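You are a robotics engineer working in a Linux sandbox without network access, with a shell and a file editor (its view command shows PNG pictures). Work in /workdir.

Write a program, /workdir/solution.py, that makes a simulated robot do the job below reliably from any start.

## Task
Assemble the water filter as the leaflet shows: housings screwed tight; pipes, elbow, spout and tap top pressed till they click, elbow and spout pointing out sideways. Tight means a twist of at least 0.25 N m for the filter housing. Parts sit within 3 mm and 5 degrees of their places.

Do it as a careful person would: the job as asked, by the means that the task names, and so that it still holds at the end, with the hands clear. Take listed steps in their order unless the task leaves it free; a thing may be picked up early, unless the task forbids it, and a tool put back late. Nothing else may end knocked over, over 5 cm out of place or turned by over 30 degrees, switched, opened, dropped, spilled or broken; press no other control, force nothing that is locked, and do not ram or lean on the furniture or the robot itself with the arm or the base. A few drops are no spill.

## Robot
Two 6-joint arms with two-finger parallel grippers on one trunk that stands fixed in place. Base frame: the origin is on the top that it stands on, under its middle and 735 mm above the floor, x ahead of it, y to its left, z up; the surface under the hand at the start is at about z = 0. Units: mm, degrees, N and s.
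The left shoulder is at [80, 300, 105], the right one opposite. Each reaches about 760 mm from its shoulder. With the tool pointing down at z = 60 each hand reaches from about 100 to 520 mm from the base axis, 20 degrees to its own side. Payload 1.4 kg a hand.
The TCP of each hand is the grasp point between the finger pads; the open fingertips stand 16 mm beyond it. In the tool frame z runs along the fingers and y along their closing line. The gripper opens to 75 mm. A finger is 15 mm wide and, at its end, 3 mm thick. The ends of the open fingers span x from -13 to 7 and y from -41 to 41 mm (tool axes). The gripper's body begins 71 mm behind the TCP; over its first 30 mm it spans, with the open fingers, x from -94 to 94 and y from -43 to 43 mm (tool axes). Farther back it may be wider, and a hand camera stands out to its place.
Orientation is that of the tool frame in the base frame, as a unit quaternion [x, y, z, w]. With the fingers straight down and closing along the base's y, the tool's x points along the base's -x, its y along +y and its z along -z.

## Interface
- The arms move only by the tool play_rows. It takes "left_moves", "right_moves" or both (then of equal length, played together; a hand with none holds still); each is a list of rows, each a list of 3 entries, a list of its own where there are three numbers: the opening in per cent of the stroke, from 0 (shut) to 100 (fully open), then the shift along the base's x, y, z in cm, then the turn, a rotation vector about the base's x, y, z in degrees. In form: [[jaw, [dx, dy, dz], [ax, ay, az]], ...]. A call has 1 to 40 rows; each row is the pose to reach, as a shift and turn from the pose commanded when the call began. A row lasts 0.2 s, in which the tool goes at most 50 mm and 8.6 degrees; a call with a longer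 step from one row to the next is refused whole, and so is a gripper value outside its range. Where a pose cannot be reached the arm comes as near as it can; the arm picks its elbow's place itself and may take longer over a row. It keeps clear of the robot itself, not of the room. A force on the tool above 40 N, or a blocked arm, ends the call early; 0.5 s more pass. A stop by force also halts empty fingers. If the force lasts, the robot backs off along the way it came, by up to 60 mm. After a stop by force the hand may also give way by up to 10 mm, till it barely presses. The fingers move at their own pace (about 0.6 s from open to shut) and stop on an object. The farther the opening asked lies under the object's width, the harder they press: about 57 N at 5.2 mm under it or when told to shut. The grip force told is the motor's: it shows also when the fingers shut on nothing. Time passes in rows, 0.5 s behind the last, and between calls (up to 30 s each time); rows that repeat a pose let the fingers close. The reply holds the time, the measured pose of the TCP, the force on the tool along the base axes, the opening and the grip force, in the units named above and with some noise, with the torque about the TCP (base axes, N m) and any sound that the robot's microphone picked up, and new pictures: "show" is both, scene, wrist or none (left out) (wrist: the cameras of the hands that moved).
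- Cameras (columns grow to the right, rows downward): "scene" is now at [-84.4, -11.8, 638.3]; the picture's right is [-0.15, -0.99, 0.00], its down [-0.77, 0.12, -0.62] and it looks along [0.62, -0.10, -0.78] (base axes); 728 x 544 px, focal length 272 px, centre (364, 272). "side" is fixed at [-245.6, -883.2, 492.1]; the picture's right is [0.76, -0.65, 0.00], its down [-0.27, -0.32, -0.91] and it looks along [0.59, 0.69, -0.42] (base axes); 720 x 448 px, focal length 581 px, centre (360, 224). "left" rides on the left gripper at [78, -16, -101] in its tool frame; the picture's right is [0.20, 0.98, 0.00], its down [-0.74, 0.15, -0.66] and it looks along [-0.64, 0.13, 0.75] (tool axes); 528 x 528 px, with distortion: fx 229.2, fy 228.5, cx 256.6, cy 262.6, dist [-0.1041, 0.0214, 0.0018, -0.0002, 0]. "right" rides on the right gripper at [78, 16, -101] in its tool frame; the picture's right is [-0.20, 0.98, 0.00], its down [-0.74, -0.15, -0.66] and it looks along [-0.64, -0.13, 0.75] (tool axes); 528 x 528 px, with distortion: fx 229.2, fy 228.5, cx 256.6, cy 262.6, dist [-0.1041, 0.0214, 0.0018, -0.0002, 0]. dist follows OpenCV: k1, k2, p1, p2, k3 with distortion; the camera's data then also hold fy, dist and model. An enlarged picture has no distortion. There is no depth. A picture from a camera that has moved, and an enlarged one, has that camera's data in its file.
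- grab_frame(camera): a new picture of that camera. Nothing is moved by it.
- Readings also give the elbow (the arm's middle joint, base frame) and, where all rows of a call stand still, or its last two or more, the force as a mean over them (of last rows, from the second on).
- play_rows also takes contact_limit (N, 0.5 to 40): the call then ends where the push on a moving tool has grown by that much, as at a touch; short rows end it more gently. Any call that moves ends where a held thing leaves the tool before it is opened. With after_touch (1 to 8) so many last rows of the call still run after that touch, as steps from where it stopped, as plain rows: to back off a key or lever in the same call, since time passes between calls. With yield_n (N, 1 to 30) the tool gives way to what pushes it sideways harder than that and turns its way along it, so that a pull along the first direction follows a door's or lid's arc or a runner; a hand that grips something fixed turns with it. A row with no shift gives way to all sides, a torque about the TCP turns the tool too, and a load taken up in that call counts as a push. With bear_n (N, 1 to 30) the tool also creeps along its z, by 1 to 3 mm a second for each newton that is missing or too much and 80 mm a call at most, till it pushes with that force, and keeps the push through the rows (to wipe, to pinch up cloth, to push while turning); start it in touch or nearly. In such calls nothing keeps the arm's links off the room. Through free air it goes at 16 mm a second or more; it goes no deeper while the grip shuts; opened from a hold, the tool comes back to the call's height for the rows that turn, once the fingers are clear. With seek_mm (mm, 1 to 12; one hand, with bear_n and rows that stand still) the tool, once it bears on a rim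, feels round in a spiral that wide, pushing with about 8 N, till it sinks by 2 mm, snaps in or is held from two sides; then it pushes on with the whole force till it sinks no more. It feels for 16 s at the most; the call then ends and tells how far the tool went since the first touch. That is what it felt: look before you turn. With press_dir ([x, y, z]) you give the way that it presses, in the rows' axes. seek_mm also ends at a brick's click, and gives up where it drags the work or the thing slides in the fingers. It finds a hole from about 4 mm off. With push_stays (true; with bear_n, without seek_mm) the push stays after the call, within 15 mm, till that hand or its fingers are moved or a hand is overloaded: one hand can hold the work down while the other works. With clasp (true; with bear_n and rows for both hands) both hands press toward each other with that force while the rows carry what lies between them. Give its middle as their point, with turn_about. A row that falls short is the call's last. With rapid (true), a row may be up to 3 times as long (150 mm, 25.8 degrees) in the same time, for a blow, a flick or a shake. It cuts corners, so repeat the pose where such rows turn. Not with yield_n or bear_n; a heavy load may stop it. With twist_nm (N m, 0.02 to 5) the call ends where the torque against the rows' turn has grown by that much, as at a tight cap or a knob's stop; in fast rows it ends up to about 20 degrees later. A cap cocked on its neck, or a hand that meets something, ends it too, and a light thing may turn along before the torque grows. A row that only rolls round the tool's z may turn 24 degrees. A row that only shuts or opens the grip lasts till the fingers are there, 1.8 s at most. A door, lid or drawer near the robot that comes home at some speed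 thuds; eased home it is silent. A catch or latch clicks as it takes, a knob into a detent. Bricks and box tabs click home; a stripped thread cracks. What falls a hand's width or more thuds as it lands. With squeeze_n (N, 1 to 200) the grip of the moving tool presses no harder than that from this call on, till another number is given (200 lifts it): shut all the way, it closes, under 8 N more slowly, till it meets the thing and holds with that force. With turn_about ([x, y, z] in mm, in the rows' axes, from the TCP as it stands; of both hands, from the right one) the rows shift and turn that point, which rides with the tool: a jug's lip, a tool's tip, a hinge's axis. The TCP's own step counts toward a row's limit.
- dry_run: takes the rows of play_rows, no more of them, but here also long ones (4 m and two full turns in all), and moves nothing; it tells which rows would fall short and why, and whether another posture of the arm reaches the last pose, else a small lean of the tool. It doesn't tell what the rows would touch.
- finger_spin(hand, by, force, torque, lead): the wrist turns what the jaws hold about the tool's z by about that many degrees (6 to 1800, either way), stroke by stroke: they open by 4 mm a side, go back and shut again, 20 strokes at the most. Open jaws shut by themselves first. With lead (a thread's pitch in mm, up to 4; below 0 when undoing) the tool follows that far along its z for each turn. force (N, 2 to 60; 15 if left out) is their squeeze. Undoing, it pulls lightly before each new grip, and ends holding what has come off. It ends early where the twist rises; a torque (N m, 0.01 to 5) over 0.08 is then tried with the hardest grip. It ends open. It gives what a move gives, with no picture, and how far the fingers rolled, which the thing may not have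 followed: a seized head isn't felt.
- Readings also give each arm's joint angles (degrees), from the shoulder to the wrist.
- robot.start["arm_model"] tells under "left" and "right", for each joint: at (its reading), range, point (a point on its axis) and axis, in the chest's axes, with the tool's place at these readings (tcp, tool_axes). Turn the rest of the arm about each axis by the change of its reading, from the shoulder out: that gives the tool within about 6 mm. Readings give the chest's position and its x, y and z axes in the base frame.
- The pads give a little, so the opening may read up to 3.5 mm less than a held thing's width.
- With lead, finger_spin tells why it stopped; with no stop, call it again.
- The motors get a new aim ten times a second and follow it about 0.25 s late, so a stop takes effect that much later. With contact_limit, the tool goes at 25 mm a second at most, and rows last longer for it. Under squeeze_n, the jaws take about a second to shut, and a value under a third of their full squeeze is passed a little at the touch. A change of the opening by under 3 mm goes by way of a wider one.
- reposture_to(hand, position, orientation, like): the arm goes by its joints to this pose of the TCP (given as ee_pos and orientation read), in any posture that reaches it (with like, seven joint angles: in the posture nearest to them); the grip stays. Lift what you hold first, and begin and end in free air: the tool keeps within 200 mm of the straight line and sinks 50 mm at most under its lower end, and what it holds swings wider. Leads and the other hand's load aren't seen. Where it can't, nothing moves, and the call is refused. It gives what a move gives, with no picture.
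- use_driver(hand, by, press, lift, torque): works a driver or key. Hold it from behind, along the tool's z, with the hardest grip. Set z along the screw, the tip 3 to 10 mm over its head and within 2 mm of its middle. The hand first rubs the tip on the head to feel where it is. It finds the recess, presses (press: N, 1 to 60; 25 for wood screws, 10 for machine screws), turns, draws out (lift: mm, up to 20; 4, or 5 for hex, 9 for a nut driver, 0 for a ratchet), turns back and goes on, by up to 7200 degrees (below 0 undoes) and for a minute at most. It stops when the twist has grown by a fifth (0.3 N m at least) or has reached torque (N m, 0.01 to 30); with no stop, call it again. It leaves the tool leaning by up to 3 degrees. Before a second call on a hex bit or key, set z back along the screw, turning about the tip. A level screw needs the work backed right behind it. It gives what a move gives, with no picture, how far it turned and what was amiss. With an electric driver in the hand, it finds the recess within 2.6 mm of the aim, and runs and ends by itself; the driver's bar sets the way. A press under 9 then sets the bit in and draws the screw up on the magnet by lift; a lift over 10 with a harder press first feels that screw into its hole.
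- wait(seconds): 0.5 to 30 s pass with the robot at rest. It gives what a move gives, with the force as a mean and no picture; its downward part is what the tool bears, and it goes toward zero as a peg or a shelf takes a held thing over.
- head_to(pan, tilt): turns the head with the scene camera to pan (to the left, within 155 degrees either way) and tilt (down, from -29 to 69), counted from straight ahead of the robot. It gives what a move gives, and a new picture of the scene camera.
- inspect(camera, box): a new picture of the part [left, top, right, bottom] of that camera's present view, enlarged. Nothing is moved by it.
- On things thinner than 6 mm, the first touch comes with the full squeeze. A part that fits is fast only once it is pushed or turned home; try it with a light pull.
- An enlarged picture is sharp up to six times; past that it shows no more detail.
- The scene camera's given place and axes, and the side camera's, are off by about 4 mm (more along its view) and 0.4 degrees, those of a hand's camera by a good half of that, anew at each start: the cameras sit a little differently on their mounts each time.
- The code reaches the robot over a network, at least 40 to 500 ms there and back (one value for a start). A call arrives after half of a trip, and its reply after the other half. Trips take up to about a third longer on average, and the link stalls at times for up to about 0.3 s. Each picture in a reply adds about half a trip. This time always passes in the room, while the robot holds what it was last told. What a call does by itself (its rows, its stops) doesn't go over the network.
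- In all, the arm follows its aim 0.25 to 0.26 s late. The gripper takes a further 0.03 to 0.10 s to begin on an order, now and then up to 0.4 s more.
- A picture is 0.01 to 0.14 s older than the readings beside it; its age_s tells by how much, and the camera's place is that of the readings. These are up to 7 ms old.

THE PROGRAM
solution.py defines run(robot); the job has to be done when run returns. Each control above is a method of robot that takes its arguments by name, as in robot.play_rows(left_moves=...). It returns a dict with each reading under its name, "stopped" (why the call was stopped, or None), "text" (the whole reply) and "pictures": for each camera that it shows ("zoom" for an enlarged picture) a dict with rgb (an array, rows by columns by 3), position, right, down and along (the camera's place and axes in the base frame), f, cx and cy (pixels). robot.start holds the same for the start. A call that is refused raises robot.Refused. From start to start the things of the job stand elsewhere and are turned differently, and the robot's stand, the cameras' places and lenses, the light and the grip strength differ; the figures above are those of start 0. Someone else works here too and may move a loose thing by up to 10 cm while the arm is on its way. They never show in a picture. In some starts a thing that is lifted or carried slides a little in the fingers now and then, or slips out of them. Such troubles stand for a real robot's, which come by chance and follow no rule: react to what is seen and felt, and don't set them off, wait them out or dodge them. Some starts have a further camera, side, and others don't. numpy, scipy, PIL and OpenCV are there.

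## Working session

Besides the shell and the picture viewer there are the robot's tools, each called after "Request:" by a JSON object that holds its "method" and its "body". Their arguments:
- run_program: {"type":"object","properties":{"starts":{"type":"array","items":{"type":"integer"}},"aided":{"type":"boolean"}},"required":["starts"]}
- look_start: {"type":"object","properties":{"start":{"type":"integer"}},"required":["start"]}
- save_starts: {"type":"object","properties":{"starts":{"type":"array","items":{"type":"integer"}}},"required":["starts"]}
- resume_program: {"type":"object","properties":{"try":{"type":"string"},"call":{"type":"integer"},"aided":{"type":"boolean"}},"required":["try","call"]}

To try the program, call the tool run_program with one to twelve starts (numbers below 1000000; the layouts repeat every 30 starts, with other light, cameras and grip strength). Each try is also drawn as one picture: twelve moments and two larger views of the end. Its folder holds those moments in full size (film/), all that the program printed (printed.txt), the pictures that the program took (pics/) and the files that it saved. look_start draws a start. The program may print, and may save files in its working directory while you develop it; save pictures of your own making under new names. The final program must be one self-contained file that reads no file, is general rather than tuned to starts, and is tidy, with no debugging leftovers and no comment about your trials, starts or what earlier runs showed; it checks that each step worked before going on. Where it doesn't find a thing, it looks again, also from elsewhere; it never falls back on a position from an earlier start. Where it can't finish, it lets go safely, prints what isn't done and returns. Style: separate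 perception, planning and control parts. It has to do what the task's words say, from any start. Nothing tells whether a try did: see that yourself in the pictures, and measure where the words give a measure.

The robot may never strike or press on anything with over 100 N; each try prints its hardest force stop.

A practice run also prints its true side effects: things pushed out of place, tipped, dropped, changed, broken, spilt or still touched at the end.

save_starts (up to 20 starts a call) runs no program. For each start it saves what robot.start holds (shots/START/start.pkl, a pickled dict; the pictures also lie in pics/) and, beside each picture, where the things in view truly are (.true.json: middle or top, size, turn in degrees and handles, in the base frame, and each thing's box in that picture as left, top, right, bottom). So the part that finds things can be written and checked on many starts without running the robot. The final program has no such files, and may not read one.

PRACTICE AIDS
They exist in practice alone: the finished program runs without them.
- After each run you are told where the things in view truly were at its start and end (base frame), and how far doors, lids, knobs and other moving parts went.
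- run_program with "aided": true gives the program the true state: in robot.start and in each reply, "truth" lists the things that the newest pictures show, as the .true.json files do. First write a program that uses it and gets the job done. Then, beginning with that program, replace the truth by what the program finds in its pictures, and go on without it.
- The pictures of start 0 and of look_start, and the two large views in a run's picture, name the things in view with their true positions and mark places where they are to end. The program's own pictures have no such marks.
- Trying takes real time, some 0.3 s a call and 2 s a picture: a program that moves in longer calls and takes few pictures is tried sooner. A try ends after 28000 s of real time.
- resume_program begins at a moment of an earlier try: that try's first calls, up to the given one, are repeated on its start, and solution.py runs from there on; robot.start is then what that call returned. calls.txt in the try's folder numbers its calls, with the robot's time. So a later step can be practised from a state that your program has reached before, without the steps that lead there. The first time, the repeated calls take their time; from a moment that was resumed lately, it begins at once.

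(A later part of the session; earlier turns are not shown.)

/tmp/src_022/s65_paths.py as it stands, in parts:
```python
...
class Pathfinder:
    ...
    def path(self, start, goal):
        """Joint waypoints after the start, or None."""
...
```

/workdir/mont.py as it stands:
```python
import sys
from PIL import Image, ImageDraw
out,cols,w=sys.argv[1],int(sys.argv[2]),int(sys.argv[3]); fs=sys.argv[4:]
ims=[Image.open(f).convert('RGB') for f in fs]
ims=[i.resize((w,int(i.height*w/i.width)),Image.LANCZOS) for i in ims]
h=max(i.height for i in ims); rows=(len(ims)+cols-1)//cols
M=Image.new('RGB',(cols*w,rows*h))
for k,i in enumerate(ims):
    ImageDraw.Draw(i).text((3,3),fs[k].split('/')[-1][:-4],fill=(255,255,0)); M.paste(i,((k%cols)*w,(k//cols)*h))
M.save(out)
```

```bash
cd /workdir; sed -n 1,260p src/s25_catalogue.py
```

```text
from s20_shapes import *  #DEV

# ======================================================================================
# CATALOGUE: the parts, the base, the work board and the robot's own body.
# A part's frame has its origin at the bottom and z up, as it stands once it is fitted.
# ======================================================================================


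def tipped(*degrees, axis=0):
    return [turn(axis, angle * DEG) for angle in degrees]


class Kind:
    """A sort of part.
    grips: (a, b, half width, closing direction or None for any) lines along which it may be pinched.
    rests: the ways it lies on a flat top. shaky: for each, what it costs to leave it so.
    leans: further ways to look for it.
    entry: how far it slides into its place. hover: the height above its place from which it is lowered.
    drop: how far above its place it may be let go. finish: what makes it fast. pinned: it enters by a pin.
    play: how far it may lie aside in its place. sure: the share of its outline that a clear sighting shows.
    weight: in newtons, where it is enough to bend the arm."""

    def __init__(self, name, solids, colour, grips, rests, entry, drop, leans=(), twin=None, is_round=True,
                 hover=None, finish=None, body=None, sure=0.55, pinned=False, shaky=None, play=0.8, weight=0.0):
        self.name, self.shape, self.colour, self.grips, self.weight = name, Shape(solids), colour, grips, weight
        self.rests, self.leans, self.is_round, self.finish, self.sure = rests, list(leans), is_round, finish, sure
        self.entry, self.drop, self.hover, self.pinned = entry, drop, hover or entry + 13.0, pinned
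        self.leeway, self.shaky, self.play = 0.0 if finish else drop - 3.0, shaky or [0.0] * len(rests), play
        self.twins = np.array([np.eye(4)] + ([] if twin is None else [twin]))
        self.body = Rods.of(body) if body else self.shape.rods
        self.hull = thinned(self.shape.skin, np.clip(self.shape.reach / 5, 4.0, 10.0))
        self.corners = self.shape.skin[ConvexHull(self.shape.skin).vertices]

    def equals(self, steps):
        """Moves that leave the part looking the same."""
        spins = turn(2, np.arange(steps if self.is_round else 1) * 2 * math.pi / steps)
        return (self.twins[:, None] @ spins).reshape(-1, 4, 4)

    def apart(self, A, B):
        """The distance and the angle between two poses of the part."""
        best = []
        for twin in self.twins:
            C = A @ twin
            angle = angle_between(C[:3, 2], B[:3, 2]) if self.is_round else norm(difference(C, B)[3:])
            best.append((angle, norm(apply(C, self.shape.middle) - apply(B, self.shape.middle))))
        return min(best)[::-1]

    def levelled(self, T):
        """The pose turned about the part's middle to the nearest way of lying on a flat top."""
        up, ups = T[2, :3], (np.array(self.rests)[:, None] @ self.twins)[..., 2, :3].reshape(-1, 3)
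        if self.is_round:
            ups = np.c_[np.outer(norm(ups[:, :2]), unit(up[:2] + 1e-9)), ups[:, 2]]
        nearest = ups[(ups @ up).argmax()]
        rotation = exp_rotation(unit(np.cross(nearest, up)) * angle_between(nearest, up))
        return T @ pose(rotation, self.shape.middle - rotation @ self.shape.middle)


def end_for_end(length):
    return shift(z=length) @ turn(0, math.pi)


def cartridge_kind(name, tint):
    return Kind(name, [rod(0, 100, 18.05, tint, bore=6.1)], tint, [(30, 100, 18.0, None)], tipped(0, 90),
                entry=24.1, drop=3.0, twin=end_for_end(100.0), weight=0.7)


def spout_solids():
    arc = [(31.2 - 31.2 * math.cos(t), 0, 141 + 31.2 * math.sin(t)) for t in np.linspace(0, math.pi, 11)]
    bends = [(0, 0, 53)] + arc + [(62.4, 0, 126)]
    return ([rod(0, 14, 4.7, CHROME, rims=(1, 0)), rod(14, 45.3, 12.1, CHROME), rod(45.3, 53, 12.1, CHROME, 5.2, rims=(0, 0))]
            + [rod(a, b, 4.65, CHROME, rims=(0, b is bends[-1])) for a, b in zip(bends, bends[1:])])


def pipe_solids():
    solids = [rod((-14.5, 0, 26.4), (14.5, 0, 26.4), 6.0, BLUE, rims=(0, 0))]
    for x in (-20, 20):
        solids += [rod((x, 0, 0), (x, 0, 13.2), 3.85, BLUE, rims=(1, 0)), rod((x, 0, 13.2), (x, 0, 34.5), 6.5, NEUTRAL)]
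    return solids


RING = Kind("seal ring", [rod(0, 4.6, 29.5, RED, bore=24.7)], RED, [(0, 4.6, 29.5, None)], tipped(0),
            entry=16.9, drop=9.0, leans=tipped(15, 30, 45, 60, 80), twin=end_for_end(4.6), sure=0.65)
SEDIMENT = cartridge_kind("white sediment cartridge", WHITE)
CARBON = cartridge_kind("black carbon cartridge", BLACK)
RESIN = cartridge_kind("orange resin cartridge", ORANGE)
CARTRIDGES = (SEDIMENT, CARBON, RESIN)
GUIDE = Kind("top guide", [rod(0, 9.5, 5.4, NEUTRAL, rims=(1, 0)), rod(9.5, 19.8, 16.0, NEUTRAL),
                           rod(19.8, 23, 16.0, NEUTRAL, 13.0, rims=(0, 1))], NEUTRAL,
             [(9.5, 19.8, 16.0, None)], tipped(0, 41.5, 90, 180), entry=9.5, drop=5.2, pinned=True, play=2.0)
HOUSING = Kind("housing", [rod(0, 16, 27.6, BLUE, bore=25.4), rod(16, 96.7, 27.2, ANY, rims=(0, 0), clear=True),
                           rod(96.7, 116, 27.4, BLUE), rod(116, 119, 27.4, BLUE, 24.5, rims=(0, 1))], BLUE,
               [(40, 116, 27.4, None)], tipped(0, 90, 180), entry=13.2, drop=10.2, hover=122.0, finish="screw",
               body=[rod(0, 119, 27.6, BLUE)], sure=0.43, weight=0.7)
PIPE = Kind("link pipe", pipe_solids(), BLUE,
            [((-13, 0, 26.4), (13, 0, 26.4), 6.0, None), (13.2, 34.5, 26.5, EX)]
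            + [((x - 3.5, 0, 17.25), (x + 3.5, 0, 17.25), 17.25, EZ) for x in (-20, 20)], tipped(0, 90, 180),
            entry=10.2, drop=5.0, leans=tipped(60, 120), twin=turn(2, math.pi), is_round=False, finish="click",
            sure=0.5, pinned=True, shaky=(25.0, 0.0, 2.0))
ELBOW = Kind("elbow", [rod(0, 0.7, 3.2, GREEN, 3.87, rims=(1, 0)), rod(0.7, 13.9, 3.87, GREEN, rims=(SOFT, 0)),
                       rod(13.9, 36.4, 7.37, GREEN, rims=(1, SOFT)), rod(36.4, 38.0, 7.37, GREEN, 6.1, rims=(0, 1)),
                       rod((5, 0, 29), (25.6, 0, 29), 5.37, GREEN, rims=(0, SOFT)),
                       rod((25.6, 0, 29), (26.5, 0, 29), 5.37, GREEN, 4.5, rims=(0, 1))], GREEN,
             [(13.9, 36.6, 7.4, None), ((9.6, 0, 24.2), (9.6, 0, 33.8), 17.0, EX), (1.0, 11.3, 3.9, EX),
              ((11.3, 0, 29), (25.6, 0, 29), 5.35, EZ), ((-3.6, 0, 19), (3.6, 0, 19), 19.0, EZ)],
             [turn(0, side * 90 * DEG) @ turn(2, side * -4.4 * DEG) for side in (1, -1)] + tipped(180),
             entry=11.2, drop=5.0, leans=tipped(0, 55, -55) + tipped(-90, axis=1), is_round=False, finish="click",
             pinned=True, shaky=(0.0, 0.0, 6.0),
             body=[rod(0, 13.9, 3.9, GREEN), rod(13.9, 37.7, 7.4, GREEN), rod((5, 0, 29), (26.5, 0, 29), 5.35, GREEN)])
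TRIM = Kind("trim ring", [rod(0, 11.5, 20.0, CHROME, bore=10.65)], CHROME, [(0, 11.5, 20.0, None)], tipped(0),
            entry=12.8, drop=6.0, leans=tipped(25, 50), twin=end_for_end(11.5), sure=0.52, play=1.5)
SPOUT = Kind("spout", spout_solids(), CHROME, [(22, 45.3, 12.0, None), (55, 96, 4.7, None)], tipped(93, -93),
             entry=14.0, drop=5.0, is_round=False, finish="click", sure=0.42, pinned=True, weight=0.55)
SPOUT_STEM = Shape(spout_solids()[:4])
TAP = Kind("tap top", [rod(0, 20, 16.0, BLUE, bore=4.0, bores=(1, 0)), rod(20, 22, 16.0, BLUE, 14.0, rims=(0, 1))],
           BLUE, [(0, 20, 16.0, None)], tipped(0, 90, 180), entry=13.9, drop=6.0, leans=tipped(25), finish="click")
POINTERS = (ELBOW, SPOUT)

# The base's frame: origin in the middle of its top, x toward the spout.
NECKS = [(x, 27.0) for x in (-110.0, -25.0, 60.0)]
SOCKETS = [(x, -44.0) for x in (-140.0, -87.5, -47.5, -2.5, 37.5)]
BASE_HEIGHT = 36.7
BASE_BLOCK = Block.box((-165, -70, -BASE_HEIGHT), (165, 70, 0))


def upright(xy, height, radius, bore=0.0, foot=0.0, tint=NEUTRAL, rims=(1, 1)):
    return rod((*xy, foot), (*xy, height), radius, tint, bore=bore, rims=rims, bores=(0, 1))


def base_shape():
    solids = [upright(xy, 16.9, 23.75, 19.4) for xy in NECKS] + [upright(xy, 24.1, 5.42, rims=(0, 1)) for xy in NECKS]
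    solids += [upright(xy, 9.6, 8.43, 4.3) for xy in SOCKETS] + [upright((135, 30), 12.8, 9.9, 5.33)]
    solids += [upright((135, -40), 3.5, 11.0), upright((135, -40), 16.4, 3.6, foot=3.5, tint=ANY, rims=(0, 1))]
    lines = [((-158, s * 69.85, -2.9), (158, s * 69.85, -2.9), s * EY, EZ, NEUTRAL) for s in (1, -1)]
    lines += [((s * 164.7, -63, -2.9), (s * 164.7, 63, -2.9), s * EX, EZ, NEUTRAL) for s in (1, -1)]
    return Shape(solids, lines, [Block.box((-162, -67, -BASE_HEIGHT), (162, 67, -3.5))])


def box_rim(low, high, radius):
    """Rods along the twelve edges of a box."""
    corners = np.array(list(itertools.product(*zip(low, high))), float)
    return Rods.of([rod(a, b, radius, ANY) for a, b in itertools.combinations(corners, 2) if np.sum(a != b) == 1])


BASE = base_shape()
BASE_RIM = box_rim((-163, -68, 2 - BASE_HEIGHT), (163, 68, -2), 5.0)

# The leaflet's steps in their order: the kind of part and its place on the base.
STEPS = ([(RING, shift(*xy)) for xy in NECKS]
         + [(kind, shift(*xy)) for kind, xy in zip(CARTRIDGES, NECKS)]
         + [(GUIDE, shift(*xy, 90.5)) for xy in NECKS]
         + [(HOUSING, shift(*xy, 3.7)) for xy in NECKS]
         + [(PIPE, shift(x, -44.0, -0.6)) for x in (-67.5, 17.5)]
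         + [(ELBOW, shift(-140.0, -44.0, -1.6) @ turn(2, math.pi)), (TRIM, shift(135.0, 30.0)),
            (SPOUT, shift(135.0, 30.0, -1.2)), (TAP, shift(135.0, -40.0, 2.5))])

# Where a part can be stood upright and loose, to be taken anew: on the base, and in the holders of the board.
BASE_SOCKETS = {ELBOW: [shift(-140.0, -44.0, 1.0), shift(135.0, 30.0, -1.1)], SPOUT: [shift(135.0, 30.0, -1.2)]}
SMALL_HOLDERS = [(6.2, -214.9), (6.2, -254.9), (6.2, -299.9), (6.2, -339.9), (8.2, -406.8)]
BOARD_SOCKETS = {ELBOW: [shift(*xy) for xy in SMALL_HOLDERS],
                 PIPE: [shift(6.2, y) @ turn(2, math.pi / 2) for y in (-234.9, -319.9)]}
THREAD_PITCH, THREAD_TURNS = 3.0, 3.0

# The board's frame: origin on its top, x away from the robot. Holders, leaflet and walls are fixed to it.
BOARD_TOP = 12.0
BOARD_BLOCK = Block.box((-133.5, -449, -60), (371, 449, 0))
LEAFLET_BLOCK = Block([(x, y, z) for y in (-19, -443) for x, z in ((177, 0), (330, 264), (371, 264), (371, 0))])
HOLDERS = [[upright((-78.8, y), 12.3, 11.15, 6.1) for y in (225.1, 310.2, 395.2)],
           [upright(xy, 10.6, 9.9, 4.7) for xy in SMALL_HOLDERS], [upright((96.4, -240.0), 31.5, 17.0, 12.6)]]
SOCKET_HOLDERS = Shape(HOLDERS[1] + HOLDERS[2])
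RAILS = [rod((x, y - 31, 4.4), (x, y + 31, 4.4), 3.6, NEUTRAL) for x in (-95.5, -63.0) for y in (-225, -310, -395)]
BOARD = Shape(sum(HOLDERS, []), [((-133.3, -440, -1), (-133.3, 440, -1), -EX, EZ, ANY),
                                 ((371.4, 20, -1), (371.4, 440, -1), EX, EZ, ANY),
                                 ((-120, 449.1, -1), (360, 449.1, -1), EY, EZ, ANY),
                                 ((-120, -449.1, -1), (150, -449.1, -1), -EY, EZ, ANY),
                                 ((177.1, -20, 2), (177.1, -441, 2), -EZ, -EX, NEUTRAL)])
TABLE_HALF_WIDTH = 620.0


def rim_rods(corners, z, radius):
    return [rod((*a, z), (*b, z), radius, ANY) for a, b in zip(corners, corners[1:])]


# The edges of the board and of the table.
BOARD_RIM = Rods.of(rim_rods([(-133, -449), (-133, 449), (371, 449), (371, -449), (-133, -449)], -5.0, 6.0)
                    + rim_rods([(-250, 622), (371, 622), (371, 449)], -BOARD_TOP, 8.0)
                    + rim_rods([(371, -449), (371, -622), (-250, -622)], -BOARD_TOP, 8.0))
BOARD_SOLIDS = ([BOARD_BLOCK, LEAFLET_BLOCK, Rods.of(RAILS)] + [Rods.of(group) for group in HOLDERS]
                + [Block.box((372, -2000, -500), (900, 2000, 1500)),
                   Block.box((-1500, TABLE_HALF_WIDTH + 5, -500), (900, 2000, 1500))])

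# What stands still in the robot's frame: the table, the head's pole and the feet of the arms.
TABLE_BLOCK = Block.box((-2000, -2000, -500), (2000, 2000, 0))
ROBOT_SOLIDS = [Rods.of([rod((0, 0, 0), (0, 0, 40), 58, ANY), rod((0, 0, 0), (-90, 0, 700), 34, ANY)])]
for foot in ARM_FOOT.values():
    ROBOT_SOLIDS += [Block.box(foot + (-38, -105, -5), foot + (42, 105, 8)),
                     Rods.of([rod(foot, foot + (0, 0, 70), 46, ANY)])]

# The hand in the tool frame. A finger by its sections: z, the x of its back edge, its thickness.
FINGER_FRONT, FINGER_TIP, FULL_OPENING = 6.5, 16.0, 75.0
FINGER_SECTIONS = np.array([(16, -8, 3), (8, -13, 4.5), (0, -20, 6), (-10, -29, 8), (-23, -40, 12), (-42, -61, 18),
                            (-53, -96, 23), (-68, -96, 23)], float)


def finger_back(z):
    return np.interp(-z, -FINGER_SECTIONS[:, 0], FINGER_SECTIONS[:, 1])


def hand_spheres():
    """Rows of x, y, z, radius, the finger that the sphere moves with, and the gap to leave round it."""
    rows = []
    for z in (14.4, 10.5, 5.5, -1.5, -10.5, -22.0, -37.0, -56.0):
        r = np.interp(-z, -FINGER_SECTIONS[:, 0], FINGER_SECTIONS[:, 2]) / 2
        back, front = finger_back(z) + r, FINGER_FRONT - r
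        rows += [(x, side * r, z, r, side, np.interp(-z, (-10, 20, 56), (0.7, 2.0, 4.0))) for side in (1, -1)
                 for x in np.linspace(back, front, 2 + int((front - back) / max(5.0, 2.2 * r)))]
    rows += [(x, y, -75, 15, 0, 4) for x in (-80, -56, -32, -9) for y in (-29, 0, 29)]
    rows += [(-44, 0, z, 30, 0, 5) for z in (-105, -135, -165)] + [(-80, 0, -97, 17, 0, 5)]
    rows += [(x, 0, -116 + 0.1 * x, 11, 0, 4) for x in (-5, 15, 35, 55)] + [(78, 0, -104, 22, 0, 4)]
    return np.array(rows, float)


HAND = hand_spheres()
FINGERTIPS = HAND[:, 2] > 0.0
HAND_SAMPLE = (np.arange(len(HAND)) % 3 == 0) | (HAND[:, 2] < -90.0)
# The robot refuses to bring the hand's spheres nearer than this to its own body.
SELF_MARGINS = np.interp(-HAND[:, 2], (-15, 0, 22, 56, 75, 110), (2, 15, 21, 14, 27, 5))
CAMERA_SIDE = {"left": -16.0, "right": 16.0}
# Spheres that cover the arm: the link that they ride on, x, y, z, radius.
ARM = np.array([(1, 0, 0, z, 46) for z in (130, 195)] + [(1, 0, y, 264, 50) for y in (-28, 28)]
               + [(2, -55, 0, z, 42) for z in (15, 70, 130, 190)]
               + [(2, -60, y, 245, 36) for y in (-18, 18)] + [(3, 0, 0, 40, 36), (3, 0, 0, 74, 36), (3, -55, 0, 74, 34)], float)


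def hand_points(hand, opening):
    """The centres of the hand's spheres in the tool frame, for one opening or for several."""
    points = HAND[:, :3] + np.asarray(opening, float)[..., None, None] / 2 * HAND[:, 4:5] * EY
    points[..., 1] += CAMERA_SIDE[hand] * np.clip((HAND[:, 0] + 5) / 83, 0, 1) * (HAND[:, 2] < -100)
    return points


def arm_points(frames):
    return np.stack([apply(frames[int(row[0])], row[1:4]) for row in ARM], -2)


def arm_solid(hand, q):
    """A whole arm as rods; the last one stands for the fingers."""
    f = link_frames(hand, q)
    ends = [((0, 0, 0, 50), (0, 20, 0, 105), 46), ((1, 0, 0, -25), (1, 0, 0, 290), 46), ((2, -55, 0, -20), (2, -60, 0, 270), 42),
            ((3, 0, 0, 0), (3, -15, 0, 100), 46), ((6, -44, 0, -166), (6, -44, 0, -55), 62),
            ((6, -10, 0, -112), (6, 96, 0, -104), 34), ((6, -12, 0, -60), (6, -4, 0, 16), 52)]
    return Rods.of([rod(apply(f[a[0]], a[1:]), apply(f[b[0]], b[1:]), radius, ANY) for a, b, radius in ends])


@functools.lru_cache(maxsize=64)
def finger_screens(opening):
    """The two fingers as solids that hide things from the hand's camera, a little larger than they are."""
    front = [(x, y, z + 2.0 * (z > 15)) for z, back, thick in FINGER_SECTIONS[:6]
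             for x in (back - 2.0, FINGER_FRONT + 1.5) for y in (-0.8, thick + 2.0)]
    rear = [(x, y, z) for x in (-98, FINGER_FRONT + 1.5) for y in (-1, 25) for z in (-48, -70)]
    return [Block((np.array(corners) + (0, opening / 2, 0)) * (1, side, 1)) for side in (1, -1) for corners in (front, rear)]
```

```bash
cd /workdir; ls shots | tr '\n' ' '; ls runs | sed 's/.*_start//' | sort -n | uniq | tr '\n' ' '; python3 - <<'E'
import glob,os,json,numpy as np
from PIL import Image,ImageDraw
best={}
for d in sorted(glob.glob('runs/*_start*'))+sorted(glob.glob('shots/*')):
    try: s=int(d.split('start')[-1]) if 'runs' in d else int(os.path.basename(d))
    except: continue
    f=d+'/pics/000_scene.png'
    if os.path.exists(f): best.setdefault(s%30,f)
print(len(best))
W=Image.new('RGB',(6*270,5*210))
for k,f in sorted(best.items()):
    im=Image.open(f).crop((200,120,650,470)).resize((270,210)); ImageDraw.Draw(im).text((3,3),str(k),fill=(255,255,0))
    W.paste(im,((k%6)*270,(k//6)*210))
W.save('v/m.png')
E
python3 mont.py v/a1.png 2 800 runs/022_start36/pics/013_zoom.png runs/022_start36/pics/014_zoom.png
```

```text
0 1 10 11 12 13 14 15 16 17 18 19 2 3 4 5 6 7 8 9 0 1 2 3 4 5 6 7 8 9 10 11 12 13 14 15 16 17 18 19 20 21 22 23 24 25 26 27 28 29 32 34 35 36 38 39 41 47 50 51 53 57 58 77 30
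```

View /workdir/v/m.png

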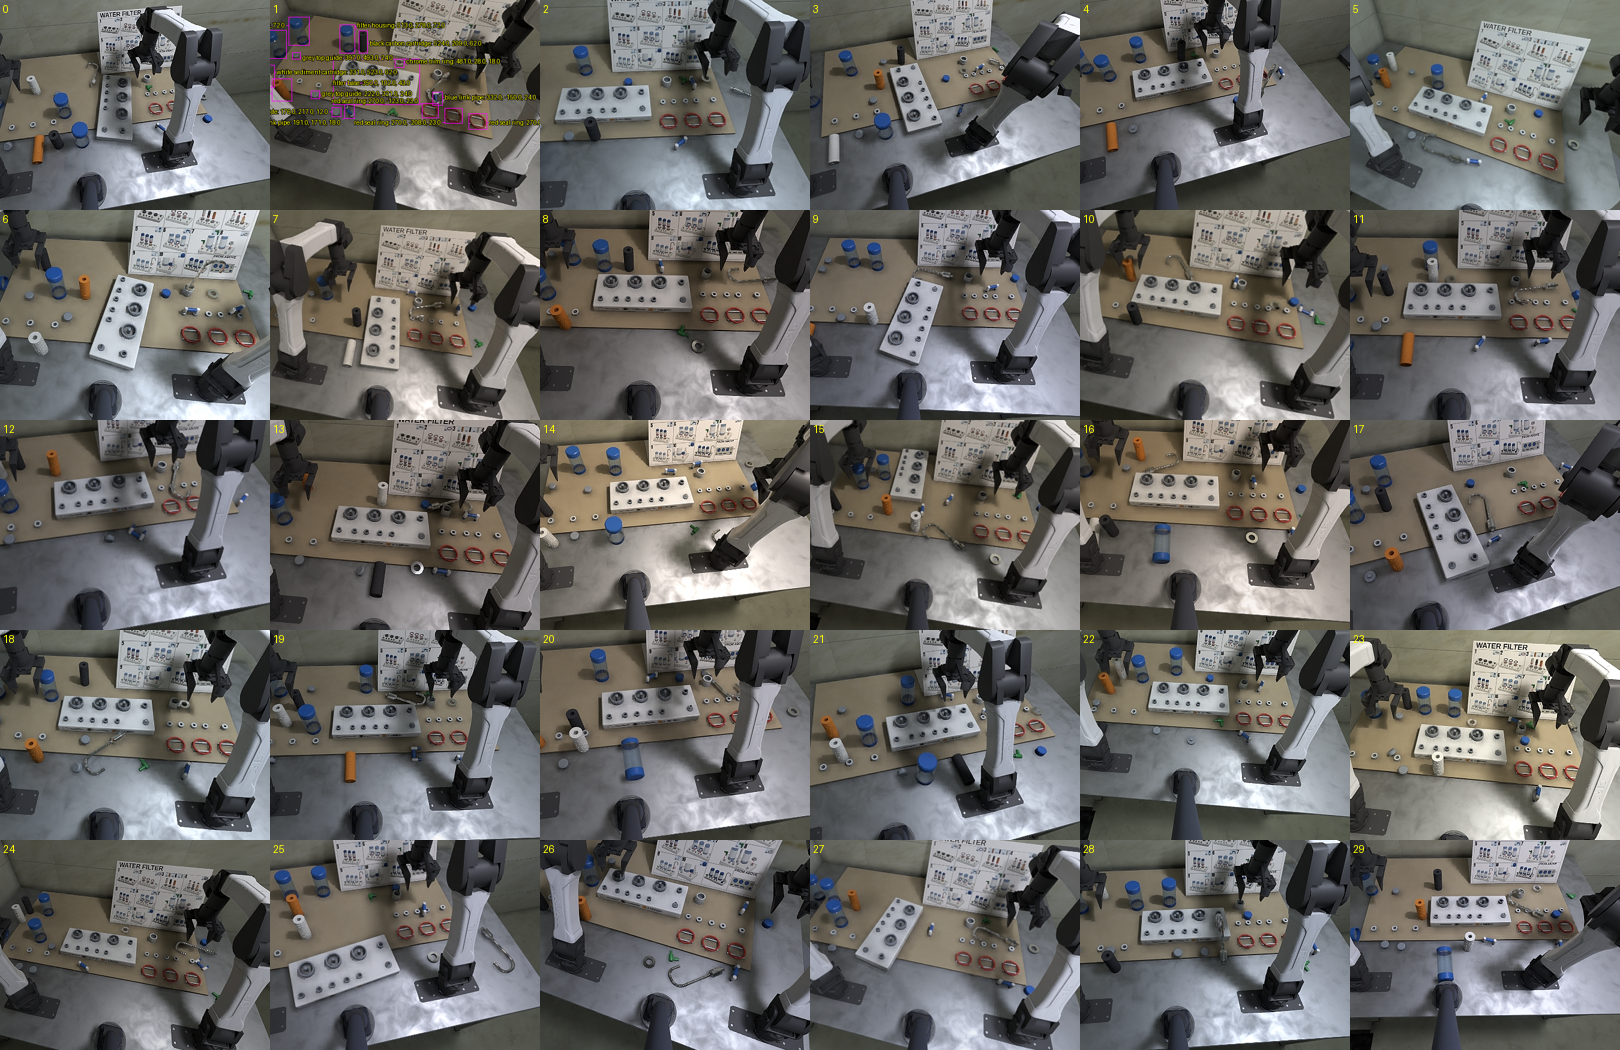

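View /workdir/v/a1.png

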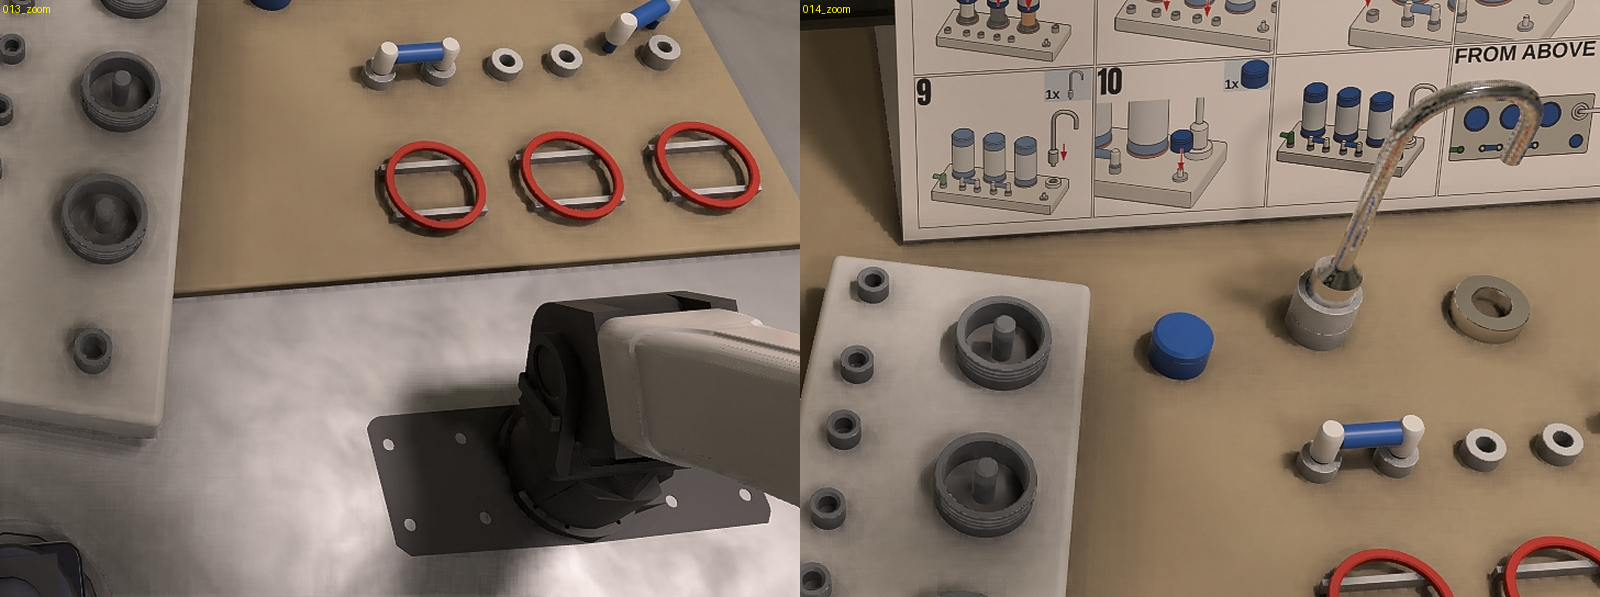

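```bash
cd /workdir; d=runs/022_start39/dbg; python3 mont.py v/m.png 4 400 $d/184.jpg $d/185.jpg $d/188.jpg $d/189.jpg $d/190.jpg $d/191.jpg $d/206.jpg $d/218.jpg
```

```text
(no output)
```

View /workdir/v/m.png

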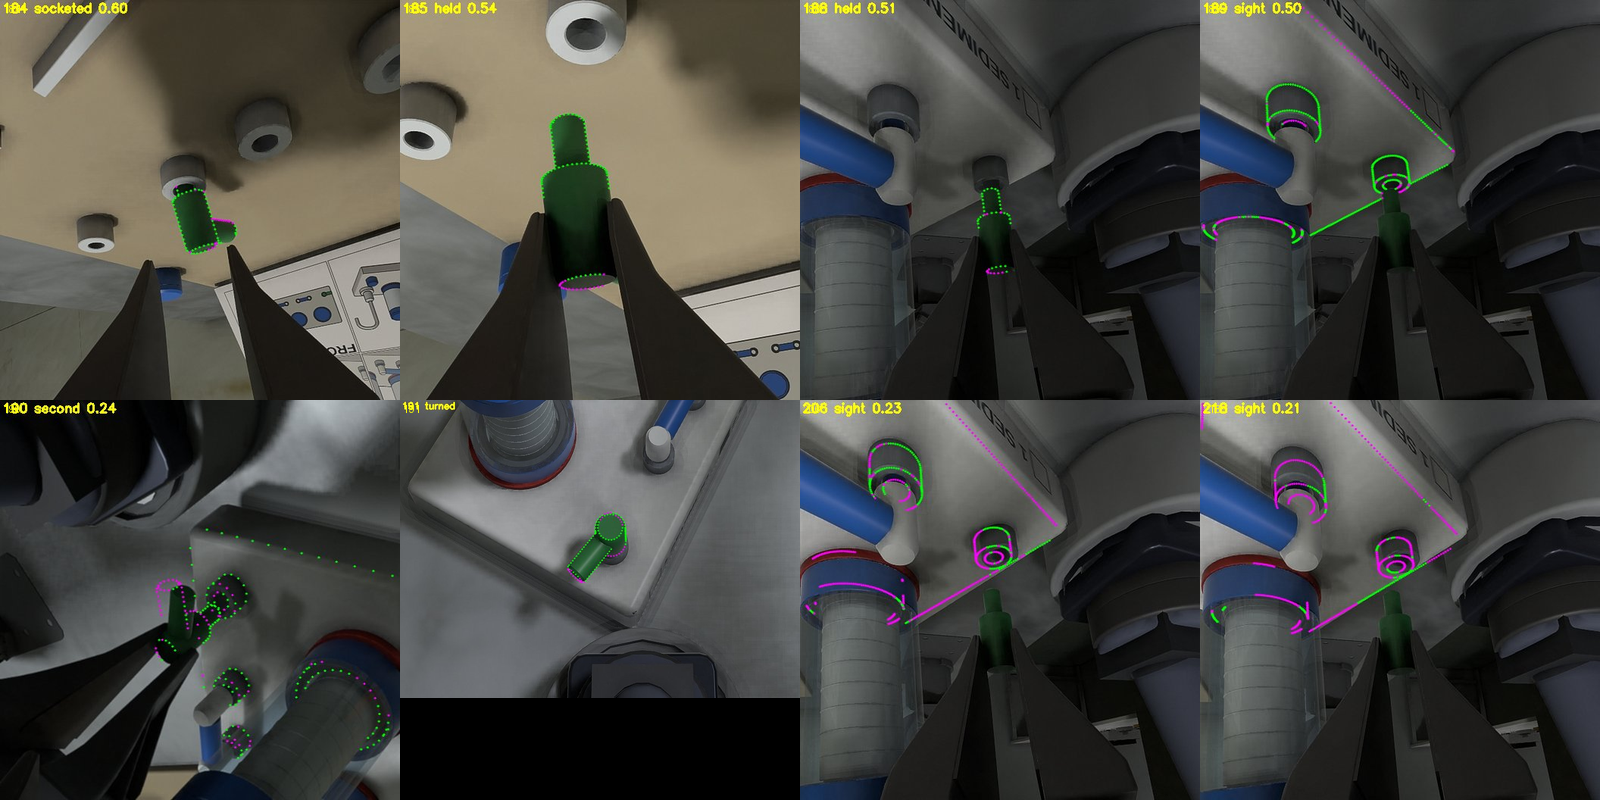

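```bash
cd /workdir/exp; cat cl.py | head -40; cat ../src/s30_vision.py
```

```text
from sv import *
def hand_view(job,f,j):
    E=job.eyes; v=View(pic(f,j),E.white)
    best=None
    for h in HANDS:
        tool=v.told@inverse(E.lens_mounts[h]); q,m=solve_joints(h,tool)
        if best is None or norm(tool[:2,3]-ARM_FOOT[h][:2])<best[0]: best=(norm(tool[:2,3]-ARM_FOOT[h][:2]),h,q)
    a=job.arms[best[1]]; a.q=a.aim=best[2]; job.arms[other(a.hand)].q=PARKED
    E.place(v,a); return a,v
if __name__=='__main__':
    run='021_start20'; job=at(run,16); W=job.world; part=W.loose(SPOUT)[0]
    P=[(f,j) for f,j in pics(run) if 790<int(os.path.basename(f).split('_')[0])<837]
    for f,j in P:
        a,v=hand_view(job,f,j)
        if v.inside(v.project(part.middle[None]))[0] and norm(v.eye-part.middle)<260: break
    print(f); a.width=37
    a,v=hand_view(job,f,j); job.eyes.wrist_view=lambda *x:v
    of=Resting.fit
    def fit(s,T,*a,**k):
        r=of(s,T,*a,**k); o=Outline(s.view,k.get('shape') or SPOUT.shape,r[0],s.screens)
        print('   ',apply(T,SPOUT_STEM.middle),T[2,:3].round(2),'->',apply(r[0],SPOUT_STEM.middle),r[0][2,:3].round(2),f'{r[1]:.2f} {r[2]:.0f} raw {quality([o])[0]:.2f} vis {o.share:.2f} sunk {s.ground.gaps(apply(r[0],SPOUT.hull)).min():.1f}'); return r
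    Resting.fit=fit
    c,T=job.eyes.sight_part(a,part); print(c); draw(v,SPOUT.shape,[T,part.T],W,'/workdir/v/m.png')
from s25_catalogue import *  #DEV

# ======================================================================================
# PERCEPTION, LOW LEVEL: pictures, their edges and colours, and fitting shapes to them.
# ======================================================================================

BINS = 8


def ramp(value, low, high):
    return np.clip((value - low) / (high - low), 0.0, 1.0)


class View:
    """One picture with its camera. T (camera to world) may be replaced by a better estimate."""

    def __init__(self, picture, white=(1.0, 1.0, 1.0)):
        self.rgb = np.ascontiguousarray(picture["rgb"])
        u, _, vt = np.linalg.svd(np.stack([picture["right"], picture["down"], picture["along"]], 1))
        self.told = pose(u @ vt, picture["position"])
        self.T = self.told.copy()
        self.f = np.array([picture["f"], picture.get("fy", picture["f"])], float)
        self.centre = np.array([picture["cx"], picture["cy"]], float) - 0.5
        self.dist = np.asarray(picture.get("dist", np.zeros(5)), float)
        self.size = np.array(self.rgb.shape[1::-1])
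        self.white = np.asarray(white, np.float32)
        self.screens, self.blur = [], 1.0
        self._made = {}

    @property
    def eye(self):
        return self.T[:3, 3]

    def halved(self):
        """The same view with half as many pixels each way."""
        half = copy.copy(self)
        half.size, half.f, half.centre, half._made = self.size // 2, self.f / 2, (self.centre - 0.5) / 2, {}
        half.rgb = cv2.resize(self.rgb[:half.size[1] * 2, :half.size[0] * 2], tuple(half.size.tolist()),
                              interpolation=cv2.INTER_AREA)
        half.blur = 0.6
        return half

    def project(self, points):
        c = (points - self.T[:3, 3]) @ self.T[:3, :3]
        p = c[..., :2] / np.maximum(c[..., 2:], 1e-3)
        if self.dist.any():
            p = np.clip(p, -50.0, 50.0)
            k1, k2, p1, p2, _ = self.dist
            x, y = p[..., 0], p[..., 1]
            r2 = x * x + y * y
            scale = 1 + r2 * (k1 + k2 * r2)
            p = np.stack([x * scale + 2 * p1 * x * y + p2 * (r2 + 2 * x * x),
                          y * scale + 2 * p2 * x * y + p1 * (r2 + 2 * y * y)], -1)
        return p * self.f + self.centre

    def rays(self, pixels):
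        p = (np.asarray(pixels, float).reshape(-1, 2) - self.centre) / self.f
        if self.dist.any():
            p = cv2.undistortPoints(p[:, None], np.eye(3), self.dist)[:, 0]
        return unit(np.c_[p, np.ones(len(p))]) @ self.T[:3, :3].T

    def on_plane(self, pixels, height):
        rays = self.rays(pixels)
        return self.eye + rays * ((height - self.eye[2]) / np.minimum(rays[:, 2], -1e-3))[:, None]

    def pixel_size(self, point):
        """Millimetres per pixel at a point."""
        return max((point - self.eye) @ self.T[:3, 2], 20.0) / self.f[0]

    def table_scale(self):
        """Millimetres per pixel where the middle of the picture meets the table."""
        return min(self.pixel_size(self.on_plane(self.size / 2, 0.0)[0]), 1500.0 / self.f[0])

    def inside(self, pixels, border=2):
        return ((pixels > border) & (pixels < self.size - 1 - border)).all(-1)

    def hidden(self, points, screens=()):
        """Which points are behind the robot (self.screens) or behind further solids."""
        out = np.zeros(len(points), bool)
        for screen in list(self.screens) + list(screens):
            out |= screen.hide(points, self.eye)
        return out

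    def covered(self, solids, grow=2):
        """The mask of the pixels in which solids appear."""
        mask = np.zeros(self.rgb.shape[:2], np.uint8)
        for hull in (hull for solid in solids for hull in solid.hulls()):
            if ((hull - self.eye) @ self.T[:3, 2]).min() > 5.0:
                cv2.fillConvexPoly(mask, cv2.convexHull(self.project(hull).clip(-9e3, 9e3).round().astype(np.int32)), 1)
        return cv2.dilate(mask, np.ones((2 * grow + 1,) * 2, np.uint8)) > 0

    def made(self, key, make):
        if key not in self._made:
            self._made[key] = make()
        return self._made[key]

    def release(self, name):
        self._made = {key: value for key, value in self._made.items() if key[0] != name}

    def colours(self):
        return self.made("colours", lambda: cv2.GaussianBlur(self.rgb.astype(np.float32), (0, 0), self.blur) / self.white)

    def gradients(self):
        def make():
            colours = self.colours()
            scale = 0.125 / math.sqrt(3) / (cv2.blur(colours, (7, 7)) + 14.0)
            vivid = (2.0 * np.eye(3) - 1.0 / 3.0).astype(np.float32)
            return tuple(cv2.transform(cv2.Sobel(colours, cv2.CV_32F, dx, 1 - dx) * scale, vivid) for dx in (1, 0))
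        return self.made("gradients", make)

    def tint(self, tint):
        return tint_likeness(self.colours(), tint)

    def edge_maps(self, spread):
        """For each direction of the normal, how strong an edge lies within spread pixels."""
        def crests():
            gx, gy = self.gradients()
            xx, yy, xy = (cv2.GaussianBlur(cv2.transform(p, np.ones((1, 3), np.float32)), (0, 0), 1.0)
                          for p in (gx * gx, gy * gy, gx * gy))
            size, twice = cv2.cartToPolar(xx - yy, 2 * xy)
            strength = np.sqrt(size)
            nx, ny = cv2.polarToCart(np.full_like(twice, 1.5), twice / 2)
            x, y = np.meshgrid(*(np.arange(n, dtype=np.float32) for n in self.size))
            beside = np.maximum(*(cv2.remap(strength, x + s * nx, y + s * ny, cv2.INTER_LINEAR) for s in (1, -1)))
            return np.where(strength >= beside, saturate(strength), 0.0).astype(np.float32), twice

        def make():
            strength, twice = crests()
            disc = cv2.getStructuringElement(cv2.MORPH_ELLIPSE, (2 * spread + 1,) * 2)
            maps = np.empty((BINS,) + strength.shape, np.uint8)
            for k in range(BINS):
                match = strength * ramp(np.cos(twice - np.float32(2 * math.pi * k / BINS)), 0.55, 0.88)
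                maps[k] = cv2.blur(cv2.dilate((255 * match).astype(np.uint8), disc), (spread + 1 | 1,) * 2)
            return maps
        return self.made(("edges", spread), make)


def saturate(strength):
    """Edge contrast (log brightness per pixel) as a share from 0 to 1."""
    square = np.maximum(strength - 0.004, 0.0) ** 2
    return square / (square + 0.016 ** 2)


def tint_likeness(colours, tint):
    """How well white-balanced colours (..., 3) suit a tint, from 0 to 1."""
    r, g, b = (colours[..., k] + 4.0 for k in range(3))
    if tint == RED:
        return ramp(r / np.maximum(g, b), 1.45, 2.0) * ramp(g / b, 1.75, 1.4)
    if tint == GREEN:
        return ramp(g / np.maximum(r, b), 1.15, 1.45)
    if tint == BLUE:
        return ramp(b / r, 1.35, 1.9) * ramp(b / g, 1.1, 1.3)
    if tint == ORANGE:
        return ramp(r / g, 1.35, 1.6) * ramp(g / b, 1.4, 1.8)
    if tint in (ANY, CHROME):
        return np.ones_like(r)
    neutral = ramp(r / b, 1.42, 1.22) * ramp(b / r, 1.6, 1.3) * ramp(g / np.maximum(r, b), 1.25, 1.1)
    if tint == WHITE:
        return neutral * ramp(g, 35.0, 70.0)
    if tint == BLACK:
        return neutral * ramp(g, 95.0, 60.0)
    return neutral


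def sample(image, pixels):
    pixels = pixels.astype(np.float32)
    return cv2.remap(image, pixels[..., 0], pixels[..., 1], cv2.INTER_LINEAR, borderMode=cv2.BORDER_REPLICATE)


class Outline:
    """The visible edge points of a shape in a view; with screens None, also those hidden or out of the picture."""

    def __init__(self, view, shape, T, screens=(), spacing=5.0):
        size = view.pixel_size(apply(T, shape.middle))
        step = 2.0 ** (round(2 * math.log2(np.clip(spacing * size, 0.7, 8.0))) / 2)
        local, tangents, outward, tints, bounds = shape.outline(apply(inverse(T), view.eye), step)
        points, R = apply(T, local), T[:3, :3]
        around = view.project(points[:, None] + 0.1 * np.r_[np.zeros((1, 3)), np.eye(3)])
        pixels, slopes = around[:, 0], (around[:, 1:] - around[:, :1]) / 0.1
        along = np.einsum("nk,nkj->nj", tangents @ R.T, slopes)
        normals = unit(np.c_[along[:, 1], -along[:, 0]])
        pull = np.einsum("nkj,nj->nk", slopes, normals)
        flip = np.where(np.sum(pull * (outward @ R.T), 1) < 0, -1.0, 1.0)[:, None]
        weights = np.clip(norm(along) * size, 0.15, 1.0)
        keep = (points - view.eye) @ view.T[:3, 2] > 10.0
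        if screens is not None:
            keep &= view.inside(pixels)
            keep[keep] = ~view.hidden(points[keep] + 1.5 * unit(view.eye - points[keep]), screens)
        self.view, self.size, self.step = view, size, step
        self.share = weights[keep].sum() / max(weights.sum(), 1e-6)
        self.local, self.points, self.pixels = local[keep], points[keep], pixels[keep]
        self.normals, self.pull = (normals * flip)[keep], (pull * flip)[keep]
        in_shadow = np.select([tints == WHITE, tints == ORANGE], [NEUTRAL, ANY], tints)
        tints = np.where(norm(points - view.eye) < 140.0, in_shadow, tints)
        self.tints, self.bounds, self.weights = tints[keep], bounds[keep], weights[keep]

    def __len__(self):
        return len(self.pixels)

    def edges(self, span):
        """Edge crests along each normal within span pixels: offsets and how far they can be trusted."""
        shiny = (self.tints == CHROME) & self.bounds
        beyond = 3 + round(2.5 / self.size) if shiny.any() else 0
        steps, count = np.arange(-span - 1, span + 2 + beyond), 2 * span + 1
        pixels = self.pixels[:, None] + steps[:, None] * self.normals[:, None]
        gx, gy = (sample(g, pixels) for g in self.view.gradients())
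        nx, ny = (self.normals[:, k, None, None].astype(np.float32) for k in (0, 1))
        across, along = norm(gx * nx + gy * ny), norm(gx * ny - gy * nx)
        before, here, after = (across[:, k:k + count] for k in range(3))
        crest = (here > before) & (here >= after)
        offsets = steps[1:count + 1] + crest * (after - before) / np.maximum(2 * (2 * here - before - after), 1e-9)
        trust = crest * saturate(here) * ramp(along[:, 1:count + 1] / (here + 1e-9), 0.9, 0.4)
        if beyond:
            # Chrome is full of mirrored edges: its true border has a calm background beside it.
            unrest = np.max([across[shiny, k:k + count] for k in range(4, beyond + 3)], 0)
            trust[shiny] *= 0.15 + 0.85 * ramp(unrest / (here[shiny] + 0.01), 1.1, 0.45)
        tints = set(self.tints.tolist()) - {ANY, CHROME}
        if tints:
            colours = sample(self.view.colours(), pixels[:, 1:count + 1] - 2.0 * self.normals[:, None])
            for tint in tints:
                rows = self.tints == tint
                trust[rows] *= 0.15 + 0.85 * tint_likeness(colours[rows], tint)
        return offsets, trust

    def support(self, slack=1.5):
        """For each point, how well an edge of the picture runs through it."""
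        if not len(self):
            return np.zeros(0)
        offsets, trust = self.edges(int(2 * slack) + 1)
        return (trust * np.exp(-0.5 * (offsets / slack) ** 2)).max(1)

    def lengths(self):
        """The length (mm) that each point stands for; inner edges count for less."""
        return self.weights * np.where(self.bounds, 1.0, 0.6) * self.step

    def rate(self, support):
        """From the support of each point (..., n) to a share. The weakest third of the outline, by place
        or by direction, counts extra, so that a mere pair of straight lines does not pass for a part."""
        lengths, offsets = self.lengths(), self.pixels - self.pixels.mean(0)
        axis = np.linalg.eigh(offsets.T @ offsets)[1][:, 1]
        along = offsets @ axis
        place = np.minimum(3 * (along - along.min()) / (np.ptp(along) + 1e-6), 2).astype(int)
        way = np.round(np.arctan2(self.normals @ axis, self.normals @ (-axis[1], axis[0])) / math.pi * 3).astype(int) % 3
        groups = np.c_[np.ones(len(self)), np.eye(3)[place], np.eye(3)[way]] * lengths[:, None]
        groups = groups[:, groups.sum(0) > 0.07 * lengths.sum()]
        shares = support @ (groups / (groups.sum(0) + 0.5)).astype(np.float32)
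        return (0.6 * shares[..., 0] + 0.4 * shares.min(-1)) * lengths.sum() / (lengths.sum() + 8.0)

    def tally(self, slack=1.5):
        """The length (mm) of the outline that lies on edges, and its whole visible length."""
        if len(self) < 4:
            return np.zeros(2)
        return np.array([self.rate(self.support(slack)), 1.0]) * self.lengths().sum()

    def search(self, shifts, maps):
        """The score on a view's edge maps for each shift (pixels) of the whole outline."""
        if len(self) < 4:
            return np.zeros(len(shifts))
        bins = np.round(np.arctan2(self.normals[:, 1], self.normals[:, 0]) / math.pi * BINS).astype(np.int32) % BINS
        width, height = self.view.size
        x, y = (np.round(self.pixels[:, k]).astype(np.int32) + np.round(shifts[:, k, None]).astype(np.int32)
                for k in (0, 1))
        found = maps.reshape(-1)[(bins * height + y.clip(0, height - 1)) * width + x.clip(0, width - 1)]
        found[(x < 0) | (x >= width) | (y < 0) | (y >= height)] = 60
        return self.rate(found) / 255


def information(shift_mm, turn_deg, axes=np.eye(3)):
    """Inverse covariance of a pose step from standard deviations along and about the given axes."""
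    out = np.zeros((6, 6))
    out[:3, :3] = axes @ np.diag(np.broadcast_to(shift_mm, 3).astype(float) ** -2) @ axes.T
    out[3:, 3:] = axes @ np.diag((np.broadcast_to(turn_deg, 3) * DEG) ** -2) @ axes.T
    return out


def depth_blur(view, point, share):
    """The covariance of an error in the distance of a point, as a share of it, which a picture cannot reveal."""
    error = np.r_[share * (point - view.eye), 0.0, 0.0, 0.0]
    return np.outer(error, error)


def fit_pose(T, outlines_at, expected, firmness, widths=(6.0, 3.0, 1.5, 1.0), blur=np.zeros((6, 6))):
    """Moves the pose T till the outlines that it gives lie on edges, held toward the expected pose.
    Returns the pose and the information that the pictures gave, which is limited by the covariance blur."""
    gained = np.zeros((6, 6))
    for width in widths:
        terms = []
        for outline in outlines_at(T):
            if len(outline) > 3:
                slopes = np.c_[outline.pull, np.cross(outline.points - T[:3, 3], outline.pull)]
                terms.append((slopes, outline.weights) + outline.edges(int(2.5 * width) + 2))
        if not terms:
            break
        slopes, weights, offsets, trust = (np.concatenate(v) for v in zip(*terms))
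        rows, columns = np.nonzero(trust > 0.02)
        offsets, trust = offsets[rows, columns], trust[rows, columns]
        step, away = np.zeros(6), difference(T, expected)
        for sigma in width * np.array([1.0, 1.0, 0.8, 0.8, 0.65, 0.65]):
            belief = trust * np.exp(-0.5 * ((offsets - (slopes @ step)[rows]) / sigma) ** 2)
            total = np.bincount(rows, belief, len(slopes))
            aim = np.bincount(rows, belief * offsets, len(slopes)) / (total + 1e-9)
            weighted = slopes.T * (weights * total / (total + 0.15) / (2.0 * sigma) ** 2)
            weighted = np.linalg.solve(np.eye(6) + weighted @ slopes @ blur, weighted)
            gained = weighted @ slopes
            step = np.linalg.solve(gained + firmness, weighted @ aim - firmness @ away)
        T = nudged(T, step)
    return T, gained
```

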